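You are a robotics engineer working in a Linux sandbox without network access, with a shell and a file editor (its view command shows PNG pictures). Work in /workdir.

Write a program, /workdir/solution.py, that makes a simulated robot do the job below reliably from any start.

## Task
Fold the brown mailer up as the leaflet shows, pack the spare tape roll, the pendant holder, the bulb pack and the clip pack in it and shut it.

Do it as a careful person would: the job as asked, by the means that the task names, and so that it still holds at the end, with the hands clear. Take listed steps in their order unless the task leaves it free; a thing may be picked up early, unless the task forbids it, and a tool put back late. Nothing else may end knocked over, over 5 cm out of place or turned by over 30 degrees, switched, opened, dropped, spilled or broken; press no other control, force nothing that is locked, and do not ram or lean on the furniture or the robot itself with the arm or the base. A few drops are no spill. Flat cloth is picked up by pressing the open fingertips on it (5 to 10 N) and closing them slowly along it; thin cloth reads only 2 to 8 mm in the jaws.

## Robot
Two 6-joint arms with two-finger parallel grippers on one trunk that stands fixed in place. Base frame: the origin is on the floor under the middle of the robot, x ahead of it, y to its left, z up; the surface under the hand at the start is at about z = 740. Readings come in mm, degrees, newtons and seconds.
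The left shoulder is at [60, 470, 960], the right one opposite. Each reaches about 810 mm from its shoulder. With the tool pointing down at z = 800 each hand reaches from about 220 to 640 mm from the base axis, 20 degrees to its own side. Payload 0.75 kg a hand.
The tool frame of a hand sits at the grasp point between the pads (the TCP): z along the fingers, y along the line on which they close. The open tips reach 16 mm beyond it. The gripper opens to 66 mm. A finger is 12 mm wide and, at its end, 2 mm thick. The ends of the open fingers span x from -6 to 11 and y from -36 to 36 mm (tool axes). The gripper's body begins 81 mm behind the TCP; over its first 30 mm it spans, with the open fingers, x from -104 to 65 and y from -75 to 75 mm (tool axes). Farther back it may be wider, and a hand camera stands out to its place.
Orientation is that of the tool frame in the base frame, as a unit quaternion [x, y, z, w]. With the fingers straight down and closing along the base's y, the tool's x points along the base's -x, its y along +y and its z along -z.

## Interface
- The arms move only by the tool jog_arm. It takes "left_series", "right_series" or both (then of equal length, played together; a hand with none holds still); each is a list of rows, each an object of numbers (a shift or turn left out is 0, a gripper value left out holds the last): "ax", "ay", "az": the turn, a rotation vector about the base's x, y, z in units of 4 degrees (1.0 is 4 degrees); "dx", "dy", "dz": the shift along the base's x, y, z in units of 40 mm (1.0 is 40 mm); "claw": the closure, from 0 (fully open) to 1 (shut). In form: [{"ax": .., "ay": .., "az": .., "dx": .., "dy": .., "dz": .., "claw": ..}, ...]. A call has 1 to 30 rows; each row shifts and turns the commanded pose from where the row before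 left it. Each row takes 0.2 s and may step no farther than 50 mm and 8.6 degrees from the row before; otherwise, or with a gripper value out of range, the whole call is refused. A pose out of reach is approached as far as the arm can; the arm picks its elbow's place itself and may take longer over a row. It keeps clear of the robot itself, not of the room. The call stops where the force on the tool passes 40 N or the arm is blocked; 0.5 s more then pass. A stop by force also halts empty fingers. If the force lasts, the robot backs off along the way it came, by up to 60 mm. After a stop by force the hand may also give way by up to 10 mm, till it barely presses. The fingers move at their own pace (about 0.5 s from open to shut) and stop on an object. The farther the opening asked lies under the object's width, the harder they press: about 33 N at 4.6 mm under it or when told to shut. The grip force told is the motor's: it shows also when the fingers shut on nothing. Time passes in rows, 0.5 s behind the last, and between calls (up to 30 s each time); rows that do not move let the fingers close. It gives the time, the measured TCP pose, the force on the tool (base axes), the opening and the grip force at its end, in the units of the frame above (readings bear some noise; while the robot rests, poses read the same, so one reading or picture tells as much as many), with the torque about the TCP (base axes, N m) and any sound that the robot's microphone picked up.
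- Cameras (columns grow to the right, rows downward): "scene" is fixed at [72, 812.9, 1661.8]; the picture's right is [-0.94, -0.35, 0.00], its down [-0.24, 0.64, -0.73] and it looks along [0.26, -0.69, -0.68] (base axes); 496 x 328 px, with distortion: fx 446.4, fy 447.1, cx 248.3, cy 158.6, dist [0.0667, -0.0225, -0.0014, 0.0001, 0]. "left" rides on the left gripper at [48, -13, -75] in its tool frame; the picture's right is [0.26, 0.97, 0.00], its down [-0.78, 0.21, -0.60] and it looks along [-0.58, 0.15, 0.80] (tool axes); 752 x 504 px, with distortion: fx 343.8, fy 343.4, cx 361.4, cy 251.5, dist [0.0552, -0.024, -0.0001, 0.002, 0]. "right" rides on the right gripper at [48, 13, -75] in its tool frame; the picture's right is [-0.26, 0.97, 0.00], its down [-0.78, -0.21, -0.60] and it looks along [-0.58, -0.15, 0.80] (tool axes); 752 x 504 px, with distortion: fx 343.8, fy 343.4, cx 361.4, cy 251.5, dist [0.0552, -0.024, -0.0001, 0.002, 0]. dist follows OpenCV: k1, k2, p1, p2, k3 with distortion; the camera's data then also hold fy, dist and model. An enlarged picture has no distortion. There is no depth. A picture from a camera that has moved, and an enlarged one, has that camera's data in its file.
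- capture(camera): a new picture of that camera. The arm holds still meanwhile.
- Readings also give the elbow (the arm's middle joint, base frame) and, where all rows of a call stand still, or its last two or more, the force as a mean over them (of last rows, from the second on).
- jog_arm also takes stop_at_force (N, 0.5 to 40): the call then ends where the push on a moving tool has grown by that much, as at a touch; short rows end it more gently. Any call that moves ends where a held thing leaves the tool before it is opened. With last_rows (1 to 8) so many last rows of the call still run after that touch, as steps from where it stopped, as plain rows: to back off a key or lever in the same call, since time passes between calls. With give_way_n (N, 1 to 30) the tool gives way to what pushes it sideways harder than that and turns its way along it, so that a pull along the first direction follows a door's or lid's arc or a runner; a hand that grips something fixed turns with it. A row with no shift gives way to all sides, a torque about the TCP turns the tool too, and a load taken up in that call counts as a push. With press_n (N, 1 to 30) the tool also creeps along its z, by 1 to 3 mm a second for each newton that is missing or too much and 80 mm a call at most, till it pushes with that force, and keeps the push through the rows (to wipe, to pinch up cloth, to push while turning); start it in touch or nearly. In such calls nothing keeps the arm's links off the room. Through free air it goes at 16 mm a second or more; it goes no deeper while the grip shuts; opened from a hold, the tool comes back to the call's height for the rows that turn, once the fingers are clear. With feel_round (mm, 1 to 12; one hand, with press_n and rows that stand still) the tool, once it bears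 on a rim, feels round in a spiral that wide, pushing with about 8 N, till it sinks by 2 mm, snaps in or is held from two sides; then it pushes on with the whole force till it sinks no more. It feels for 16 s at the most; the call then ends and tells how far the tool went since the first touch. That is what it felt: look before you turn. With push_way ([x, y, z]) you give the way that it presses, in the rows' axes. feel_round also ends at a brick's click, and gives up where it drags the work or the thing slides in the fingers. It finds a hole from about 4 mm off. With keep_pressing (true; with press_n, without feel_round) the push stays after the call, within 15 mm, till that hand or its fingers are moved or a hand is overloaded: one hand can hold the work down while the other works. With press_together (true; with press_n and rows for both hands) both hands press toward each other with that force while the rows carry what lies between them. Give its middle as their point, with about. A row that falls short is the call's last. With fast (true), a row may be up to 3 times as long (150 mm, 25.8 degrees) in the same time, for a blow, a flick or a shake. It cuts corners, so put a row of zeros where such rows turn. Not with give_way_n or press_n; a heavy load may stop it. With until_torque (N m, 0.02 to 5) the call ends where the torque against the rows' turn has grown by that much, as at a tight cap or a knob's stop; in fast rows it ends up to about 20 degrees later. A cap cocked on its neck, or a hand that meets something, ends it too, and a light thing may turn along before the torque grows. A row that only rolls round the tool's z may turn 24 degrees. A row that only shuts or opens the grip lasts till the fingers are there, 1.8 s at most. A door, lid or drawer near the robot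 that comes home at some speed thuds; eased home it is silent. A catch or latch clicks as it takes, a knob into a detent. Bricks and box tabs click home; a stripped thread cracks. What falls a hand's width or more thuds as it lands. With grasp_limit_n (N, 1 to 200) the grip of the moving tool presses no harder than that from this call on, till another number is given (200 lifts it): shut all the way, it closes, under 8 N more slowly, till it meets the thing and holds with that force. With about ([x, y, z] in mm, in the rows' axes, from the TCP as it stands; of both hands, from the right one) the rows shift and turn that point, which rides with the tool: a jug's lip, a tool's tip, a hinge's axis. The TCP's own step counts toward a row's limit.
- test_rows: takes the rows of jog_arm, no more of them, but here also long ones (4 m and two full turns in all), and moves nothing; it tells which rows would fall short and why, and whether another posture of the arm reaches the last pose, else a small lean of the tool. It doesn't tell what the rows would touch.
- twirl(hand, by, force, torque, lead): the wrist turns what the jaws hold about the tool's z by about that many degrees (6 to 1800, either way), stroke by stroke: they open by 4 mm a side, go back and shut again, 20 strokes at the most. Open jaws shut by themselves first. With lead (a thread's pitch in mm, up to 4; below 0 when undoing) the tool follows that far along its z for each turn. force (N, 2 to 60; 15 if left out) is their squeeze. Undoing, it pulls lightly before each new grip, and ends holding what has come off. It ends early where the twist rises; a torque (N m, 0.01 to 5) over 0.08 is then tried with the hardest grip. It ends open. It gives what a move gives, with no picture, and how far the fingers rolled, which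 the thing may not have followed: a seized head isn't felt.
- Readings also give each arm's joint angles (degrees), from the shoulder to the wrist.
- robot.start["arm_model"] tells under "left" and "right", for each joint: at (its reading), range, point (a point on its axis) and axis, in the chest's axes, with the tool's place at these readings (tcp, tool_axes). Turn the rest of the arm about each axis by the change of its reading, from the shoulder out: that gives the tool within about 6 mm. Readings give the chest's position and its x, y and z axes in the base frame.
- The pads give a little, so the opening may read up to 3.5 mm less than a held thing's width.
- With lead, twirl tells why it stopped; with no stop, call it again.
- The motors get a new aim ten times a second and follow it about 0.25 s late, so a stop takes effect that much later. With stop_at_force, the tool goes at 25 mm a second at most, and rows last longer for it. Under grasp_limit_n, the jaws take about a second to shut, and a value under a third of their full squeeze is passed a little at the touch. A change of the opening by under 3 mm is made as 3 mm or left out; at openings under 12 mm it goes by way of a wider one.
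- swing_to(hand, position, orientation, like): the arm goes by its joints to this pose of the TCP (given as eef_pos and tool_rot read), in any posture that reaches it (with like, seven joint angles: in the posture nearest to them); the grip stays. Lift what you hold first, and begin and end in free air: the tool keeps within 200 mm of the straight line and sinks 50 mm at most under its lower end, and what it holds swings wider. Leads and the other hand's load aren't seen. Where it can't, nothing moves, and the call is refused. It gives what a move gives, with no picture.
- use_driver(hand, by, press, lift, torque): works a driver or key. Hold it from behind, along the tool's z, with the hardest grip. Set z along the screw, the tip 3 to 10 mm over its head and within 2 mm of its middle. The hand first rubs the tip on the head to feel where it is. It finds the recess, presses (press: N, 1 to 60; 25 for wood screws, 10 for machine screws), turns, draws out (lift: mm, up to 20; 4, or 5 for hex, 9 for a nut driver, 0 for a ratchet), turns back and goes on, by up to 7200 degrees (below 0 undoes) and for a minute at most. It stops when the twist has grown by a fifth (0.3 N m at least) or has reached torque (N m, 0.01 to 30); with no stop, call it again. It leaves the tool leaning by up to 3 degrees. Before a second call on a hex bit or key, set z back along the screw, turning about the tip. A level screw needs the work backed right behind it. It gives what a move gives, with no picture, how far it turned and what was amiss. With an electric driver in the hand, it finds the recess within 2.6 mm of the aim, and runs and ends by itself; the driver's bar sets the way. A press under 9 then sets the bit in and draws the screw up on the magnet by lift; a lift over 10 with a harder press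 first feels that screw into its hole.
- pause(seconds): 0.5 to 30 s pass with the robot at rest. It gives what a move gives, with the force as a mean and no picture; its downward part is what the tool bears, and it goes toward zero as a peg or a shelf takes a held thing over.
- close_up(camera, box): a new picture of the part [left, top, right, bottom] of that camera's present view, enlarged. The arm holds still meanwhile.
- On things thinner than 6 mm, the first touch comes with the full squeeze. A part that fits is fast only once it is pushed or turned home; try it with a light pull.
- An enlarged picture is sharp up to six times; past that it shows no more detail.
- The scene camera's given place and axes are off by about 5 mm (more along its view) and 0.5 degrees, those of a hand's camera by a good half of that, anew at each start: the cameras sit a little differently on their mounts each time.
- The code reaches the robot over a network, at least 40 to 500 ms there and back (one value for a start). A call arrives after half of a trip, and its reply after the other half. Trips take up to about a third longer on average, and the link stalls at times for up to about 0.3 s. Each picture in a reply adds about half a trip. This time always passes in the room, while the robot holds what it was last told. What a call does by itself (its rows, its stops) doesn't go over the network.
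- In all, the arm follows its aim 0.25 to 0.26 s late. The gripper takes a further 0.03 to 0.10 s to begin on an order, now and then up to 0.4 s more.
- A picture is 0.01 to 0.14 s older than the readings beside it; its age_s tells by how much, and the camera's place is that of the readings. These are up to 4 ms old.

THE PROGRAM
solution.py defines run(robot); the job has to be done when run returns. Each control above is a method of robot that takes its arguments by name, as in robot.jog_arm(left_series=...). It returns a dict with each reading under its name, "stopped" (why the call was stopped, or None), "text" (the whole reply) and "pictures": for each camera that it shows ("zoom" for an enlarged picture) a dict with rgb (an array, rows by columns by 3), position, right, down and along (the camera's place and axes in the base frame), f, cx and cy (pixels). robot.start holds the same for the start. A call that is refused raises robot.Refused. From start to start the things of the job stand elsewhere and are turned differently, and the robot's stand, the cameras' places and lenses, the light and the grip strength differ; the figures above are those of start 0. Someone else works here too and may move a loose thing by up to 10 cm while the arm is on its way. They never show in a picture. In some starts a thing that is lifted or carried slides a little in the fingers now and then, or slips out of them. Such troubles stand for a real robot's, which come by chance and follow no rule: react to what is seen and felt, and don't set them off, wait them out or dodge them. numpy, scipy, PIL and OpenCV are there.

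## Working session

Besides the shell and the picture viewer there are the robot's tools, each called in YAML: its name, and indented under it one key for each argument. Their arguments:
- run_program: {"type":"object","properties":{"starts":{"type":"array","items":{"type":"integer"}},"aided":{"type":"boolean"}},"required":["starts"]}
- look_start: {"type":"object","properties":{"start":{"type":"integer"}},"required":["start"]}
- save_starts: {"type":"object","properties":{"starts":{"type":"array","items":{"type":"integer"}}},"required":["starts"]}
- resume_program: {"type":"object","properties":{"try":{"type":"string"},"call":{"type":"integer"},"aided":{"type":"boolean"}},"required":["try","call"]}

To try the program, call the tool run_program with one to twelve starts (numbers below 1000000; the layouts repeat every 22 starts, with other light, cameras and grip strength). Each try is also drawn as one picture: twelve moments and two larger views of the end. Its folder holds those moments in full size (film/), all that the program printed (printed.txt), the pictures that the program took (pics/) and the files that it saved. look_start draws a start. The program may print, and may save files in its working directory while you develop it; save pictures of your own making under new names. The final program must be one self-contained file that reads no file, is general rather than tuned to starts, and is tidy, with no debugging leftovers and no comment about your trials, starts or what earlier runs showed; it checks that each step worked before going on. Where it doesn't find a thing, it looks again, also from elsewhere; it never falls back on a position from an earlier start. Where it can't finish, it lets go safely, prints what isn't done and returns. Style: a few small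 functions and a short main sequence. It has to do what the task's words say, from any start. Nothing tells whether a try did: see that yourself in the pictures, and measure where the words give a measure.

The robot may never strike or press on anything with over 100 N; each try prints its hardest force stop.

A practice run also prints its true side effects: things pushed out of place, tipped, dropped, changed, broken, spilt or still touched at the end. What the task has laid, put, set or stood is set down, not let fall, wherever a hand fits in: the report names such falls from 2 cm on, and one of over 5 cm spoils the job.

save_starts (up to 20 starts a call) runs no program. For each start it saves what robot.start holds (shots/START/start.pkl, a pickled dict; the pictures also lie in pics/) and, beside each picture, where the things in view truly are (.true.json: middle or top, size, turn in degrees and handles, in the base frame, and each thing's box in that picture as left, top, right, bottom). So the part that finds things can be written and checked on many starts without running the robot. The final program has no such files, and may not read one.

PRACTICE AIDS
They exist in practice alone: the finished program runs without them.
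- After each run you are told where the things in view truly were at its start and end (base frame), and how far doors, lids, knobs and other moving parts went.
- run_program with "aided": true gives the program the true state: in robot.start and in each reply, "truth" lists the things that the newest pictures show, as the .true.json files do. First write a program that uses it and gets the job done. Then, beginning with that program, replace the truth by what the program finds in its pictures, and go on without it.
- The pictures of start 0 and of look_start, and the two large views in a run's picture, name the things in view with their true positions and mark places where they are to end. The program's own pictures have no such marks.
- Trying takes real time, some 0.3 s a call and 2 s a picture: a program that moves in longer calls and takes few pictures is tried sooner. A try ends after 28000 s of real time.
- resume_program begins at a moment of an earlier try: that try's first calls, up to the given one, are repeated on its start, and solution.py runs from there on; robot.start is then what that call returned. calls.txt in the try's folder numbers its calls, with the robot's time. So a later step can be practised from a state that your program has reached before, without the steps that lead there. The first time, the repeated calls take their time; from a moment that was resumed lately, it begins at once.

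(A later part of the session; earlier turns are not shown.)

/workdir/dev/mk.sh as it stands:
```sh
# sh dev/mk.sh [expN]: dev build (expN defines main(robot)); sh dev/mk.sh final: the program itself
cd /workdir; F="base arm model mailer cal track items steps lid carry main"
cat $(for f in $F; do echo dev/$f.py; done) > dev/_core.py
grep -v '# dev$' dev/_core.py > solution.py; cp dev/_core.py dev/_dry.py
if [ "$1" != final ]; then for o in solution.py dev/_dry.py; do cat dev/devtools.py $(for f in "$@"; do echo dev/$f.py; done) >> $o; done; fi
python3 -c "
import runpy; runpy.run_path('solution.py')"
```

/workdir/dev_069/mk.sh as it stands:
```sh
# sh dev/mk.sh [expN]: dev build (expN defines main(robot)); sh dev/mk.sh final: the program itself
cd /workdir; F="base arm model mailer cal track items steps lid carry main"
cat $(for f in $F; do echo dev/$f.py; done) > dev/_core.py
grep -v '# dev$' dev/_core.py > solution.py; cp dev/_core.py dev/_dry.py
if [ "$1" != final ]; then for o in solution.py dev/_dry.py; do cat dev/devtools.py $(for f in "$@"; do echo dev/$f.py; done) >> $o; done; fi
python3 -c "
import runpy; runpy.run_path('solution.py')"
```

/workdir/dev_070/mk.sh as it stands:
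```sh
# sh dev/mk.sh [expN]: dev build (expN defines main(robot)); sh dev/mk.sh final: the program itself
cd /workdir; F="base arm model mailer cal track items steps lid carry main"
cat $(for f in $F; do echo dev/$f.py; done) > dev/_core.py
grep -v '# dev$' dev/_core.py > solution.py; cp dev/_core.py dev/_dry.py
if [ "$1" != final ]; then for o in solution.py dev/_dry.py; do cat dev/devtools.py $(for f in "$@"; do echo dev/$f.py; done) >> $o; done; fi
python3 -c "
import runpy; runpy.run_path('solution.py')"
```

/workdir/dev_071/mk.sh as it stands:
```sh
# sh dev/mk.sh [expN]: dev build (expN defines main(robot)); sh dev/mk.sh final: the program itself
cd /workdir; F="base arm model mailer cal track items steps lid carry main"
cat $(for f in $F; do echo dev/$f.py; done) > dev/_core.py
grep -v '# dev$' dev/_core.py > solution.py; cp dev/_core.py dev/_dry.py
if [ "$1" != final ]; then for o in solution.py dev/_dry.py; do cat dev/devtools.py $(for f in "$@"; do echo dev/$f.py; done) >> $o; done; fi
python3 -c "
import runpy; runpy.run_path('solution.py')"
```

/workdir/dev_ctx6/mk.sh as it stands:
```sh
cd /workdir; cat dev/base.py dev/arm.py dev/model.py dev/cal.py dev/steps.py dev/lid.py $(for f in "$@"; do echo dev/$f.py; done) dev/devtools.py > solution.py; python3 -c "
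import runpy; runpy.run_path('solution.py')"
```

```bash
cd /workdir && ls dev && wc -l dev/*.py solution.py
```

```text
_core.py
_dry.py
ang.py
arm.py
base.py
bench.py
cal.py
calib.py
cam.py
carry.py
clear.py
devtools.py
ed.py
end.py
errfit.py
exp1.py
exp10.py
exp11.py
exp12.py
exp13.py
exp14.py
exp15.py
exp16.py
exp17.py
exp18.py
exp19.py
exp2.py
exp20.py
exp21.py
exp22.py
exp23.py
exp24.py
exp25.py
exp26.py
exp27.py
exp28.py
exp29.py
exp3.py
exp30.py
exp31.py
exp32.py
exp33.py
exp34.py
exp35.py
exp36.py
exp4.py
exp5.py
exp6.py
exp7.py
exp8.py
exp9.py
ext.py
fake.py
fric.py
geo0.py
ins.py
items.py
lg.py
lid.py
m.py
mailer.py
main.py
mk.sh
model.py
mont.py
off.py
q1.py
q2.py
q3.py
rect.py
s.sh
scan.py
seat.py
steps.py
stiff.py
stiff2.py
ti.py
ti2.py
ti3.py
tipfit.py
top.py
track.py
tt.py
views.py
vt.py
  1704 dev/_core.py
  1778 dev/_dry.py
    10 dev/ang.py
   226 dev/arm.py
   133 dev/base.py
    15 dev/bench.py
   114 dev/cal.py
    84 dev/calib.py
    13 dev/cam.py
   110 dev/carry.py
    21 dev/clear.py
    74 dev/devtools.py
     5 dev/ed.py
    11 dev/end.py
    34 dev/errfit.py
    31 dev/exp1.py
    10 dev/exp10.py
    10 dev/exp11.py
    38 dev/exp12.py
    18 dev/exp13.py
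     9 dev/exp14.py
     7 dev/exp15.py
     9 dev/exp16.py
     6 dev/exp17.py
    20 dev/exp18.py
    12 dev/exp19.py
    14 dev/exp2.py
     9 dev/exp20.py
    10 dev/exp21.py
    25 dev/exp22.py
    13 dev/exp23.py
    11 dev/exp24.py
     5 dev/exp25.py
    17 dev/exp26.py
    13 dev/exp27.py
    19 dev/exp28.py
    17 dev/exp29.py
    18 dev/exp3.py
    10 dev/exp30.py
     7 dev/exp31.py
     3 dev/exp32.py
    10 dev/exp33.py
    16 dev/exp34.py
     3 dev/exp35.py
     9 dev/exp36.py
    20 dev/exp4.py
    24 dev/exp5.py
    34 dev/exp6.py
    33 dev/exp7.py
     8 dev/exp8.py
    41 dev/exp9.py
    30 dev/ext.py
    88 dev/fake.py
    26 dev/fric.py
    14 dev/geo0.py
    18 dev/ins.py
    88 dev/items.py
    12 dev/lg.py
    99 dev/lid.py
     7 dev/m.py
    39 dev/mailer.py
   288 dev/main.py
    46 dev/model.py
    12 dev/mont.py
     5 dev/off.py
    18 dev/q1.py
    11 dev/q2.py
    10 dev/q3.py
    21 dev/rect.py
    30 dev/scan.py
    11 dev/seat.py
   385 dev/steps.py
    28 dev/stiff.py
    39 dev/stiff2.py
    17 dev/ti.py
    11 dev/ti2.py
    13 dev/ti3.py
    21 dev/tipfit.py
    16 dev/top.py
   176 dev/track.py
    15 dev/tt.py
    25 dev/views.py
    16 dev/vt.py
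  1772 solution.py
  8298 total
```

```bash
cd /workdir && sh dev/mk.sh final && wc -l solution.py && sed -n 1,520p solution.py
```

```text
1698 solution.py
"""Folds a mailer up, packs four items in it and shuts it.

The hands' cameras calibrate both arms on the flat blank and then keep a model of the mailer, its place and the angle
of every crease, up to date. Card springs back, so each flap is bent well past square. Every step is checked in new
pictures and done again if need be. The main sequence is at the end. Units: mm, degrees, newtons.
"""
import re
from contextlib import suppress

import cv2
import numpy as np
from scipy.ndimage import gaussian_filter, map_coordinates
from scipy.optimize import least_squares
from scipy.spatial.transform import Rotation as Rot

X, Y, Z = np.eye(3)
TABLE = 740.0
TIP = np.array([2.9, 0, 16])                            # the middle of the fingertips in the tool frame
JOINTS = [0, 1, 3, 4, 5, 6]                             # the six joints that move, among the seven read
FRICTION = np.array([.18, 1.05, .5, .22, .3, .3])       # dead band of each joint, degrees
STIFFNESS = np.array([43, 265, 227, 10.4, 37, 10.4])    # of each joint, N m a radian


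class Failed(Exception):
    """A step that could not be done."""


class Unreachable(Failed):
    """A move that was not even begun."""


def unit(v):
    v = np.asarray(v, float)
    return v / np.linalg.norm(v)


def rotv(v):
    return Rot.from_rotvec(v).as_matrix()


def logr(R):
    return Rot.from_matrix(R).as_rotvec()


def rot(axis, deg):
    return cv2.Rodrigues(unit(axis) * np.radians(deg))[0]


def frame(z, x):
    z = unit(z)
    x = unit(np.asarray(x, float) - np.dot(x, z) * z)
    return np.column_stack([x, np.cross(z, x), z])


def aim(az, tilt, roll=0):
    """Tool pointing down, leaning by tilt towards azimuth az; at roll 0 its camera is underneath."""
    return rot(Z, az) @ rot(Y, -tilt) @ np.diag([-1., 1, -1]) @ rot(Z, roll)


# ---------------------------------------------------------------- the arms

class Chain:
    """Kinematics of one arm; err holds joint offsets, a base shift, two link stretches and a base tilt."""

    def __init__(self, model, chest, err=np.zeros(13)):
        self.err, self.at = err, np.array(model['at'])[JOINTS] - err[:6]
        self.range = np.array(model['range'])[JOINTS]
        pts = np.vstack([np.array(model['point'])[JOINTS], model['tcp']]) + chest + err[6:9]
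        pts[2:] += err[9] * unit(pts[2] - pts[1])
        pts[4:] += err[10] * unit(pts[4] - pts[2])
        tilt = rotv(np.radians([*err[11:], 0]))
        pts = (pts - pts[0]) @ tilt.T + pts[0]
        self.points, self.tcp = pts[:6], pts[6]
        self.axes = np.array([tilt @ unit(model['axis'][i]) for i in JOINTS])
        u, _, v = np.linalg.svd(np.array(model['tool_axes']).T)
        self.R = tilt @ u @ v

    def fk(self, q):
        R, t, pts, axes = np.eye(3), np.zeros(3), [], []
        for p, a, Ri in zip(self.points, self.axes, rotv(self.axes * np.radians(q - self.at)[:, None])):
            pts.append(R @ p + t)
            axes.append(R @ a)
            t = t + R @ (p - Ri @ p)
            R = R @ Ri
        return R @ self.tcp + t, R @ self.R, np.array(pts), np.array(axes)

    def jac(self, q):
        p, R, pts, axes = self.fk(q)
        return p, R, np.vstack([np.cross(axes, p - pts).T, axes.T])

    def ik(self, p, R, q, steps=40):
        W = np.r_[1, 1, 1, 200, 200, 200]
        for _ in range(steps):
            p0, R0, J = self.jac(q)
            e = np.r_[p - p0, logr(R @ R0.T)] * W
            if np.linalg.norm(e) < 0.03:
                break
            J = J * W[:, None]
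            d = np.linalg.solve(J.T @ J + 25 * np.eye(6), J.T @ e)
            d *= min(1, 0.35 / np.abs(d).max())
            q = np.clip(q + np.degrees(d), self.range[:, 0] + 2, self.range[:, 1] - 2)
        return q, np.linalg.norm(e)

    def posture(self, p, R, flip=False):
        """Joint values for a pose, worked out afresh: elbow up, wrist bent down (or, with flip, over)."""
        pts, q = self.points, self.at.copy()
        wrist = p - R[:, 2] * np.linalg.norm(self.tcp - pts[4]) - pts[1]
        old = pts[4] - pts[1]
        q[0] += np.degrees(np.arctan2(wrist[1], wrist[0]) - np.arctan2(old[1], old[0])) * self.axes[0][2]
        a, b = np.linalg.norm(pts[2] - pts[1]), np.linalg.norm(pts[4] - pts[2])
        angles = []
        for w in (wrist, old):
            c = np.clip(np.linalg.norm(w), 60, a + b - 1)
            angles.append((np.arctan2(w[2], np.hypot(*w[:2])) + np.arccos((a * a + c * c - b * b) / (2 * a * c)),
                           np.arccos((a * a + b * b - c * c) / (2 * a * b))))
        q[1:3] -= np.degrees(np.subtract(*angles))
        q[3:] = 0
        _, R0, _, axes = self.fk(q)
        B = frame(axes[3], np.cross(axes[4], axes[3]))
        w = Rot.from_matrix(B.T @ R @ R0.T @ B).as_euler('ZYZ', degrees=True)
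        if flip:
            w = np.array([w[0] + 180, -w[1], w[2] + 180])
        q[3:] = (w * [1, 1, np.sign(axes[3] @ axes[5])] + 180) % 360 - 180
        return q

    def sag(self, q):
        """How far the weight of the arm pulls each joint off its command, degrees."""
        p, R, pts, axes = self.fk(q)
        masses = [(0.8, (pts[1] + pts[2]) / 2), (0.55, (pts[2] + pts[3]) / 2), (0.4, (pts[3] + pts[4]) / 2),
                  (0.1, pts[4]), (0.7, p - R[:, 2] * 115)]
        moment = [sum(m * 9.81e-3 * (c - pts[j]) for m, c in masses[max(j - 1, 0):]) for j in range(6)]
        load = np.sum(np.cross(moment, -Z) * axes, 1)
        return np.array([0, .18, .12, .6, .4, 0]) * load


class Arm:
    """One arm, moved in true (calibrated) coordinates; poses are those of the fingertips' middle."""

    def __init__(self, name, start):
        self.name = name
        self.side, self.letter = (1, 'L') if name == 'left' else (-1, 'R')
        self.model, self.chest = start['arm_model'][name], np.array(start['chest position'])
        self.nominal = self.true = Chain(self.model, self.chest)
        self.mount = np.zeros(6)                            # how far the camera is off its given place
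        self.width, self.source = 66.0, None                # the opening asked for; where a held item was taken
        self.push, self.pusher = np.zeros(3), np.zeros(3)   # the force to exert; where, from the fingertips' middle
        self.read(start)
        self.cmd, self.goal, self.lean = np.r_[self.q, 66], self.q.copy(), np.zeros(6)

    def read(self, reply):
        get = lambda key: np.array(reply[f'{self.name}_{key}'], float)
        self.read_p, self.read_R = get('eef_pos'), Rot.from_quat(get('tool_rot')).as_matrix()
        q = get('joint angles')[JOINTS]
        p, R, J = self.nominal.jac(q)
        J = J[:3] * np.radians(1)
        self.q = q + np.linalg.solve(J.T @ J + 9 * np.eye(6), J.T @ (self.read_p - p))
        self.opening, self.force = float(get('opening')), get('force')

    def halt(self):
        self.goal, self.cmd, self.push = self.q.copy(), np.r_[self.q - self.true.sag(self.q), self.width], np.zeros(3)

    def pose(self, q=None):
        p, R = self.true.fk(self.q if q is None else q)[:2]
        return p + R @ TIP, R

    def pressing(self):
        return self.push[2] < -8

    def follows(self, within, trouble):
        """Makes sure that the fingertips are about where they should be."""
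        if np.linalg.norm(self.pose()[0] - self.pose(self.goal)[0]) > within:
            raise Failed(trouble)

    def reaches(self, p, R):
        return self.true.ik(p - R @ TIP, R, self.goal)[1] < .1

    def solve(self, p, R, q=None):
        q, miss = self.true.ik(p - R @ TIP, R, self.goal if q is None else q)
        if miss > 1.5:
            raise Unreachable(f'the {self.name} hand cannot reach {np.round(p)}')
        return q

    def line(self, poses, speed, turn):
        """Joints, force and opening for rows of 0.2 s along straight lines through poses (p, R[, force[, opening]])."""
        (p0, R0), rest, q = self.pose(self.goal), np.r_[self.push, self.width], self.goal
        out = [np.r_[q, rest]]
        for p, R, *more in poses:
            w, new = logr(R @ R0.T), np.r_[(*more, rest[len(np.r_[(*more, [])]):])]
            n = max(1, int(np.ceil(max(np.linalg.norm(p - p0) / speed, np.degrees(np.linalg.norm(w)) / turn) * 5)))
            for t in np.arange(1, n + 1) / n:
                q = self.solve(p0 + (p - p0) * t, rotv(w * t) @ R0, q)
                out.append(np.r_[q, rest + (new - rest) * t])
            p0, R0, rest = p, R, new
        return np.array(out)

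    def commands(self, path, relax):
        """Commands that lead each joint by its friction, sag and load, and at last rest in the dead band."""
        out = []
        for point in path:
            q, self.push, self.width = point[:6], point[6:9], point[9]
            step, self.goal = q - self.goal, q
            self.lean = np.where(np.abs(step) > 0.02, np.sign(step), self.lean)
            out.append(np.r_[q + FRICTION * self.lean - self.true.sag(q) + self.strain(q), self.width])
        if relax:
            out += [out[-1], out[-1] - np.r_[FRICTION * self.lean, 0]]
            self.lean = np.zeros(6)
        return out

    def strain(self, q):
        """How far the commands must lead for the fingertips to exert the force self.push."""
        p, R, J = self.true.jac(q)
        return np.degrees(J.T @ np.r_[self.push, np.cross(R @ (TIP + self.pusher), self.push)] / 1000 / STIFFNESS)

    def row(self, cmd):
        (p0, R0), (p1, R1) = self.nominal.fk(self.cmd[:6])[:2], self.nominal.fk(cmd[:6])[:2]
        values = np.r_[(p1 - p0) / 40, np.degrees(logr(R1 @ R0.T)) / 4, np.clip(1 - cmd[6] / 66, 0, 1)]
        self.cmd = cmd
        return dict(zip(('dx', 'dy', 'dz', 'ax', 'ay', 'az', 'claw'), map(float, values)))

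    def step_size(self, a, b):
        (p0, R0), (p1, R1) = self.nominal.fk(a[:6])[:2], self.nominal.fk(b[:6])[:2]
        return max(np.linalg.norm(p1 - p0) / 48, np.degrees(np.linalg.norm(logr(R1 @ R0.T))) / 8.3)


class Rig:
    """Both arms and the cameras."""

    def __init__(self, robot):
        self.robot, self.clicks = robot, 0
        self.left, self.right = Arm('left', robot.start), Arm('right', robot.start)
        self.arms = self.working = (self.left, self.right)

    def call(self, tool, **args):
        try:
            reply = getattr(self.robot, tool)(**args)
        except self.robot.Refused as why:
            raise Unreachable(f'{tool} was refused: {why}')
        self.clicks += str(reply.get('heard')).count('click')
        if 'left_eef_pos' in reply:
            for arm in self.arms:
                arm.read(reply)
        return reply

    def swing(self, arm, p, R, flip=False):
        """A joint move through free air."""
        q = arm.solve(p, R, arm.nominal.posture(p - R @ TIP, R, flip))
        self.command(arm, q + FRICTION * np.sign(q - arm.q) - arm.true.sag(q))
        arm.goal, arm.lean, arm.push = q, np.zeros(6), np.zeros(3)

    def command(self, arm, joints):
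        """Sets the arm's command outright."""
        p, R = arm.nominal.fk(joints)[:2]
        for _ in range(3):
            reply = self.call('swing_to', hand=arm.name, position=p.tolist(), like=np.insert(joints, 2, 0).tolist(),
                              orientation=Rot.from_matrix(R).as_quat().tolist())
            if 'left the tool' not in (reply['stopped'] or ''):
                break
        arm.cmd = np.r_[joints, arm.cmd[6]]
        if reply['stopped']:
            arm.halt()
            raise Failed(f'the {arm.name} arm was stopped: {reply["stopped"]}')

    def resume(self, arm, joints):
        """Takes a move up again after a stop, which has set the command to the measured pose."""
        try:
            self.command(arm, joints)
        except Unreachable:
            arm.cmd = np.r_[arm.q, arm.cmd[6]]

    def play(self, cmds, **options):
        """Sends joint commands, one list an arm, as rows. Card sliding out of the fingers is no reason to stop."""
        todo = [{arm: c[min(k, len(c) - 1)] for arm, c in cmds.items()} for k in range(max(map(len, cmds.values())))]
        while todo:
            rows, done = {arm: [] for arm in cmds}, []
            for k, aims in enumerate(todo):
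                parts = int(max(arm.step_size(arm.cmd, c) for arm, c in aims.items()) * 1.05) + 1
                if len(done) + parts > 30:
                    break
                done += [k + 1] * parts
                for arm, c in aims.items():
                    rows[arm] += [arm.row(q) for q in np.linspace(arm.cmd, c, parts + 1)[1:]]
            reply = self.call('jog_arm', **{arm.name + '_series': r for arm, r in rows.items()}, **options)
            why = reply['stopped'] or ('out of reach' if 'out of reach' in reply['text'] else '')
            if 'left the tool' in why:
                done = done[:int(re.search(r'row (\d+)', why)[1])]
                for arm, c in todo[done[-1] - 1].items():
                    self.resume(arm, c[:6])
            elif why:
                for arm in cmds:
                    arm.halt()
                raise Failed(f'a move was stopped: {why}')
            todo = todo[done[-1]:]

    def move(self, paths, speed=120, turn=35, relax=True, **options):
        """Moves the fingertips along lists of poses, {arm: [(p, R), ...]}, the arms keeping in step."""
        self.working = tuple(paths)
        lines = {arm: arm.line(poses, speed, turn) for arm, poses in paths.items()}
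        n = max(len(q) for q in lines.values())
        for arm, q in lines.items():
            at = np.linspace(0, len(q) - 1, n)[1:]
            lines[arm] = np.column_stack([np.interp(at, np.arange(len(q)), c) for c in q.T])
        return self.play({arm: arm.commands(q, relax) for arm, q in lines.items()}, **options)

    def settle(self, *arms, tol=1.0, tries=4):
        """Works off what friction has left of a move through free air."""
        lead = {(arm, way): 0.8 * FRICTION for arm in arms for way in (1, -1)}
        for _ in range(tries):
            cmds, ways = {}, {}
            for arm in arms:
                (p, R), (pg, Rg) = arm.pose(), arm.pose(arm.goal)
                if np.linalg.norm(p - pg) > 11:
                    raise Failed(f'the {arm.name} hand is held up')
                if np.linalg.norm(p - pg) > tol or np.linalg.norm(logr(R @ Rg.T)) > 0.012:
                    ways[arm] = np.sign(arm.goal - arm.q) * (np.abs(arm.goal - arm.q) > 0.05)
                    rest = arm.goal - arm.true.sag(arm.goal)
                    push = rest + ways[arm] * np.where(ways[arm] > 0, lead[arm, 1], lead[arm, -1])
                    cmds[arm] = [np.r_[c, arm.width] for c in (push, push, rest)]
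            if not cmds:
                break
            self.play(cmds)
            for (arm, way), value in lead.items():
                value += 0.8 * way * (arm.goal - arm.q) * (ways.get(arm, 0) == way)
                np.minimum(value, 1.6 * FRICTION + .6, out=value)

    def grip(self, arms, opening, limit=200):
        for arm in arms:
            arm.width = opening
        self.play({arm: [np.r_[arm.cmd[:6], opening]] for arm in arms}, grasp_limit_n=limit)

    def picture(self, camera):
        """A picture with its camera put where it truly is."""
        pic = dict(self.call('capture', camera=camera)['pictures'][camera])
        axes = np.column_stack([pic['right'], pic['down'], pic['along']])
        if camera == 'scene':
            pic['p'], pic['R'] = pic['position'], axes
        else:
            arm = getattr(self, camera)
            pic['q'] = arm.q.copy()
            pic['on_tool'] = arm.read_R.T @ (pic['position'] - arm.read_p), arm.read_R.T @ axes
            pic['p'], pic['R'] = hand_camera(arm.true, arm.mount, pic)
        return pic


def hand_camera(chain, mount, pic):
    p, R = chain.fk(pic['q'])[:2]
    return p + R @ (pic['on_tool'][0] + mount[:3]), R @ rotv(mount[3:] / 300) @ pic['on_tool'][1]


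def project(pic, P, pose=None):
    p, R = pose or (pic['p'], pic['R'])
    c = (np.asarray(P, float) - p) @ R
    z = np.maximum(c[..., 2], 1e-3)
    x, y = np.clip(c[..., 0] / z, -1.6, 1.6), np.clip(c[..., 1] / z, -1.6, 1.6)
    k = pic.get('dist')
    if k is not None:
        r2 = x * x + y * y
        g = 1 + k[0] * r2 + k[1] * r2 * r2
        x, y = x * g + 2 * k[2] * x * y + k[3] * (r2 + 2 * x * x), y * g + k[2] * (r2 + 2 * y * y) + 2 * k[3] * x * y
    return np.stack([pic['f'] * x + pic['cx'], pic.get('fy', pic['f']) * y + pic['cy']], -1)


# ---------------------------------------------------------------- the mailer
# On the blank, u runs from the front wall towards the lid and v to the left, both from the middle of the base.
# Panels that come in pairs end in L or R; 'bear' and 'fear' are the ears of the back and the front wall.

def mirror(points):
    return [(u, -v) for u, v in points[::-1]]


def both(points):
    return points + mirror(points)


def blank_panels():
    """For each panel: the one it hangs on, a point of their crease, the way out from there, and its outline."""
    notch = [(-114.5 + 10.5 * np.sin(a), 10.5 * np.cos(a)) for a in np.radians([60, 30, 0])]
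    corner = [(254 + 22 * np.sin(a), 56 + 22 * np.cos(a)) for a in np.linspace(0, np.pi / 2, 5)]
    panels = {'base': (None, (0, 0), (1, 0), both([(-56.5, 93.4), (56.5, 93.4)])),
              'front': ('base', (-56.5, 0), (-1, 0), both(notch + [(-114.5, 91), (-56.5, 91)]) + [(-104, 0)]),
              'back': ('base', (56.5, 0), (1, 0), both([(56.5, 91), (114.5, 91)])),
              'lid': ('back', (114.5, 0), (1, 0), both([(114.5, 83.3), (225.5, 83.3)])),
              'tuck': ('lid', (224.2, 0), (1, 0), both([(224.2, 78)] + corner))}
    outer = [(-56.5, 93.4), (-58, 101), (-58, 152.7), (58, 152.7), (58, 101), (56.5, 93.4)]
    top = [(-54, 151.4), (-54, 158.4), (54, 158.4), (54, 151.4)]
    inner = [(17.5, 215.4), (19.5, 218.4), (37.5, 218.4), (39.5, 215.4), (51, 215.4), (54, 158.4)]
    ear = [(59.7, 90), (59.7, 138.5), (63.5, 142.3), (97.3, 142.3), (111, 117.5), (112.7, 90)]
    wing = [(117.5, 82.1), (119, 90), (122.5, 98), (128, 105.5), (135, 113), (148, 123), (163, 132), (201.5, 132),
            (218.5, 82.1)]
    opposite = lambda points: [(-u, v) for u, v in points[::-1]]
    for s, n in ((1, 'L'), (-1, 'R')):
        for name, parent, crease, outline in (('outer', 'base', 93.4, outer), ('top', 'outer' + n, 151.4, top),
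                                              ('inner', 'top' + n, 158.4, opposite(inner) + inner),
                                              ('bear', 'back', 90, ear), ('fear', 'front', 90, opposite(ear)),
                                              ('wing', 'lid', 82.1, wing)):
            panels[name + n] = parent, (0, crease * s), (0, s), outline if s > 0 else mirror(outline)
    return panels


PANELS = blank_panels()


def on_table(pose, uv, z=TABLE + 3):
    """Points of a thing that lies at pose (x, y, turn), in the room."""
    c, s = np.cos(np.radians(pose[2])), np.sin(np.radians(pose[2]))
    return np.c_[pose[0] + c * uv[:, 0] - s * uv[:, 1], pose[1] + s * uv[:, 0] + c * uv[:, 1], np.full(len(uv), z)]


class Mailer:
    """Where the mailer lies and how far its creases are bent; v, az and roll are given as for the left arm."""

    def __init__(self, pose, angles=()):
        self.pose, self.angles = np.array(pose, float), {**dict.fromkeys(PANELS, 0.0), **dict(angles)}

    def moved(self, by, **bent):
        return Mailer(self.pose + by, {**self.angles, **bent})

    def at(self, u, v, z):
        return on_table(self.pose, np.array([[u, v]], float), TABLE + z)[0]

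    def way(self, u, v, z=0):
        return rot(Z, self.pose[2]) @ [u, v, z]

    def frames(self, **bent):
        """For each panel, the turn and shift that take its flat (u, v, height over the card's middle) into the room."""
        out = {'base': (rot(Z, self.pose[2]), self.at(0, 0, 1.5))}
        for name, (parent, hinge, way, _) in PANELS.items():
            if parent:
                (R, t), a = out[parent], np.r_[hinge, 0]
                turn = rot(np.cross(np.r_[way, 0], Z), bent.get(name, self.angles[name]))
                out[name] = R @ turn, t + R @ (a - turn @ a)
        return out

    def on(self, panel, u, v, h, **bent):
        R, t = self.frames(**bent)[panel]
        return R @ [u, v, h] + t

    def local(self, p):
        return rot(Z, -self.pose[2]) @ (p - self.at(0, 0, 0))

    def aim(self, arm, az, tilt, roll=0):
        return aim(az * arm.side + self.pose[2], tilt, roll * arm.side)

    def hand(self, arm, u, v, z, *lean):
        return self.at(u, v * arm.side, z), self.aim(arm, *lean)


# ---------------------------------------------------------------- calibrating the arms on the flat blank

# azimuth, tilt and roll of the left hand, the spot it looks at (x, y from the blank's middle), its height
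VIEWPOINTS = ((-40, 0, 0, 0, 40, 190), (-90, 35, -70, 0, 60, 170), (-95, 40, -150, 0, 50, 150),
              (-20, 35, -120, 20, 30, 170), (-10, 20, 0, -30, 60, 130), (-50, 30, 80, 20, 20, 170),
              (-10, 45, 130, 10, 60, 150), (-110, 25, 100, 0, 50, 150), (-90, 20, 0, 0, 90, 120))


def flat_outline(step=3):
    """Points on the rim of the flat blank and its slots, with their outward normals."""
    polys = [np.array(p[3], np.float32) for p in PANELS.values()]
    slots = [np.float32([(a * 18, b * 85), (a * 41.5, b * 85), (a * 41.5, b * 89.5), (a * 18, b * 89.5)])
             for a in (1, -1) for b in (1, -1)]
    out = []
    for k, poly in enumerate(polys + slots):
        solid = k < len(polys)
        sign = np.sign(cv2.contourArea(poly, True)) * (1 if solid else -1)
        for a, b in zip(poly, np.roll(poly, -1, 0)):
            length = np.linalg.norm(b - a)
            if length < 4:
                continue
            normal = sign * np.array([b[1] - a[1], a[0] - b[0]]) / length
            n = int(length / step)
            for p in a + (b - a) * ((np.arange(n) + .5) / n)[:, None]:
                if not solid or all(cv2.pointPolygonTest(q, tuple(map(float, p + normal)), False) < 0 for q in polys):
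                    out.append(np.r_[p, normal])
    return np.array(out)


OUTLINE = flat_outline()


def card_mask(rgb):
    r, g, b = rgb.astype(np.float32).transpose(2, 0, 1)
    return ((r - b) / (r + b + 20) > 0.12) & (r > 45) & (r > g)


def shifted(pic, x):
    return pic['p'] + x[:3], rotv(x[3:] / 300) @ pic['R']


def match_outline(pic, pose, radii):
    """Moves the camera till the flat blank's outline lies on the picture's edges; gives the matches."""
    rgb = pic['rgb']
    dark = cv2.morphologyEx((rgb.max(2) < 48).astype(np.uint8), cv2.MORPH_OPEN, np.ones((9, 9)))
    dark = cv2.dilate(dark, np.ones((5, 5))).astype(np.float32)
    red, card = gaussian_filter(rgb[..., 0].astype(np.float32), 0.7), gaussian_filter(card_mask(rgb) * 1.0, 0.7)
    uv, out = OUTLINE[:, :2], OUTLINE[:, 2:]
    W, Wn, Wt = (on_table(pose, uv + d) for d in (0, out * 0.5, out[:, ::-1] * [.5, -.5]))
    x = np.zeros(6)
    for radius in radii:
        cam = shifted(pic, x)
        q = project(pic, W, cam)
        n = (project(pic, Wt, cam) - q)[:, ::-1] * [1, -1]
        n *= (np.sign(((project(pic, Wn, cam) - q) * n).sum(1)) / (np.linalg.norm(n, axis=1) + 1e-9))[:, None]
        ok = (q > 3).all(1) & (q < np.array(rgb.shape[1::-1]) - 4).all(1)
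        ok &= (W - cam[0]) @ cam[1][:, 2] > 0.55 * np.linalg.norm(W - cam[0], axis=1)
        s = np.arange(-radius - 1, radius + 1.01, 0.5)
        S = q[:, None] + s[None, :, None] * n[:, None]
        sample = lambda im: map_coordinates(im, [S[..., 1], S[..., 0]], order=1, mode='nearest')
        profile, s = sample(card if radius > 5 else red), s[2:-2]
        drop = np.where(sample(dark)[:, 2:-2] > 0, 0, profile[:, :-4] - profile[:, 4:])
        i, k = np.arange(len(q)), np.clip(np.argmax(drop * (1 - 0.3 * np.abs(s) / radius), 1), 1, len(s) - 2)
        a, b, c = drop[i, k - 1], drop[i, k], drop[i, k + 1]
        seen = q + (s[k] + 0.25 * np.clip((a - c) / np.minimum(a - 2 * b + c, -1e-6), -1, 1))[:, None] * n
        ok &= b > (0.4 if radius > 5 else 15)
        if ok.sum() < 40:
            return None
        miss = lambda y: ((project(pic, W[ok], shifted(pic, y)) - seen[ok]) * n[ok]).sum(1)
        x = least_squares(lambda y: np.r_[miss(y), y * 0.02], x, loss='cauchy', f_scale=max(0.7, radius / 6)).x
    good = np.abs(miss(x)) < 1.2
    if good.mean() < 0.8 or good.sum() < 100:
        return None
    J = np.column_stack([(miss(x + d * 0.1) - miss(x))[good] / 0.1 for d in np.eye(6)])
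```

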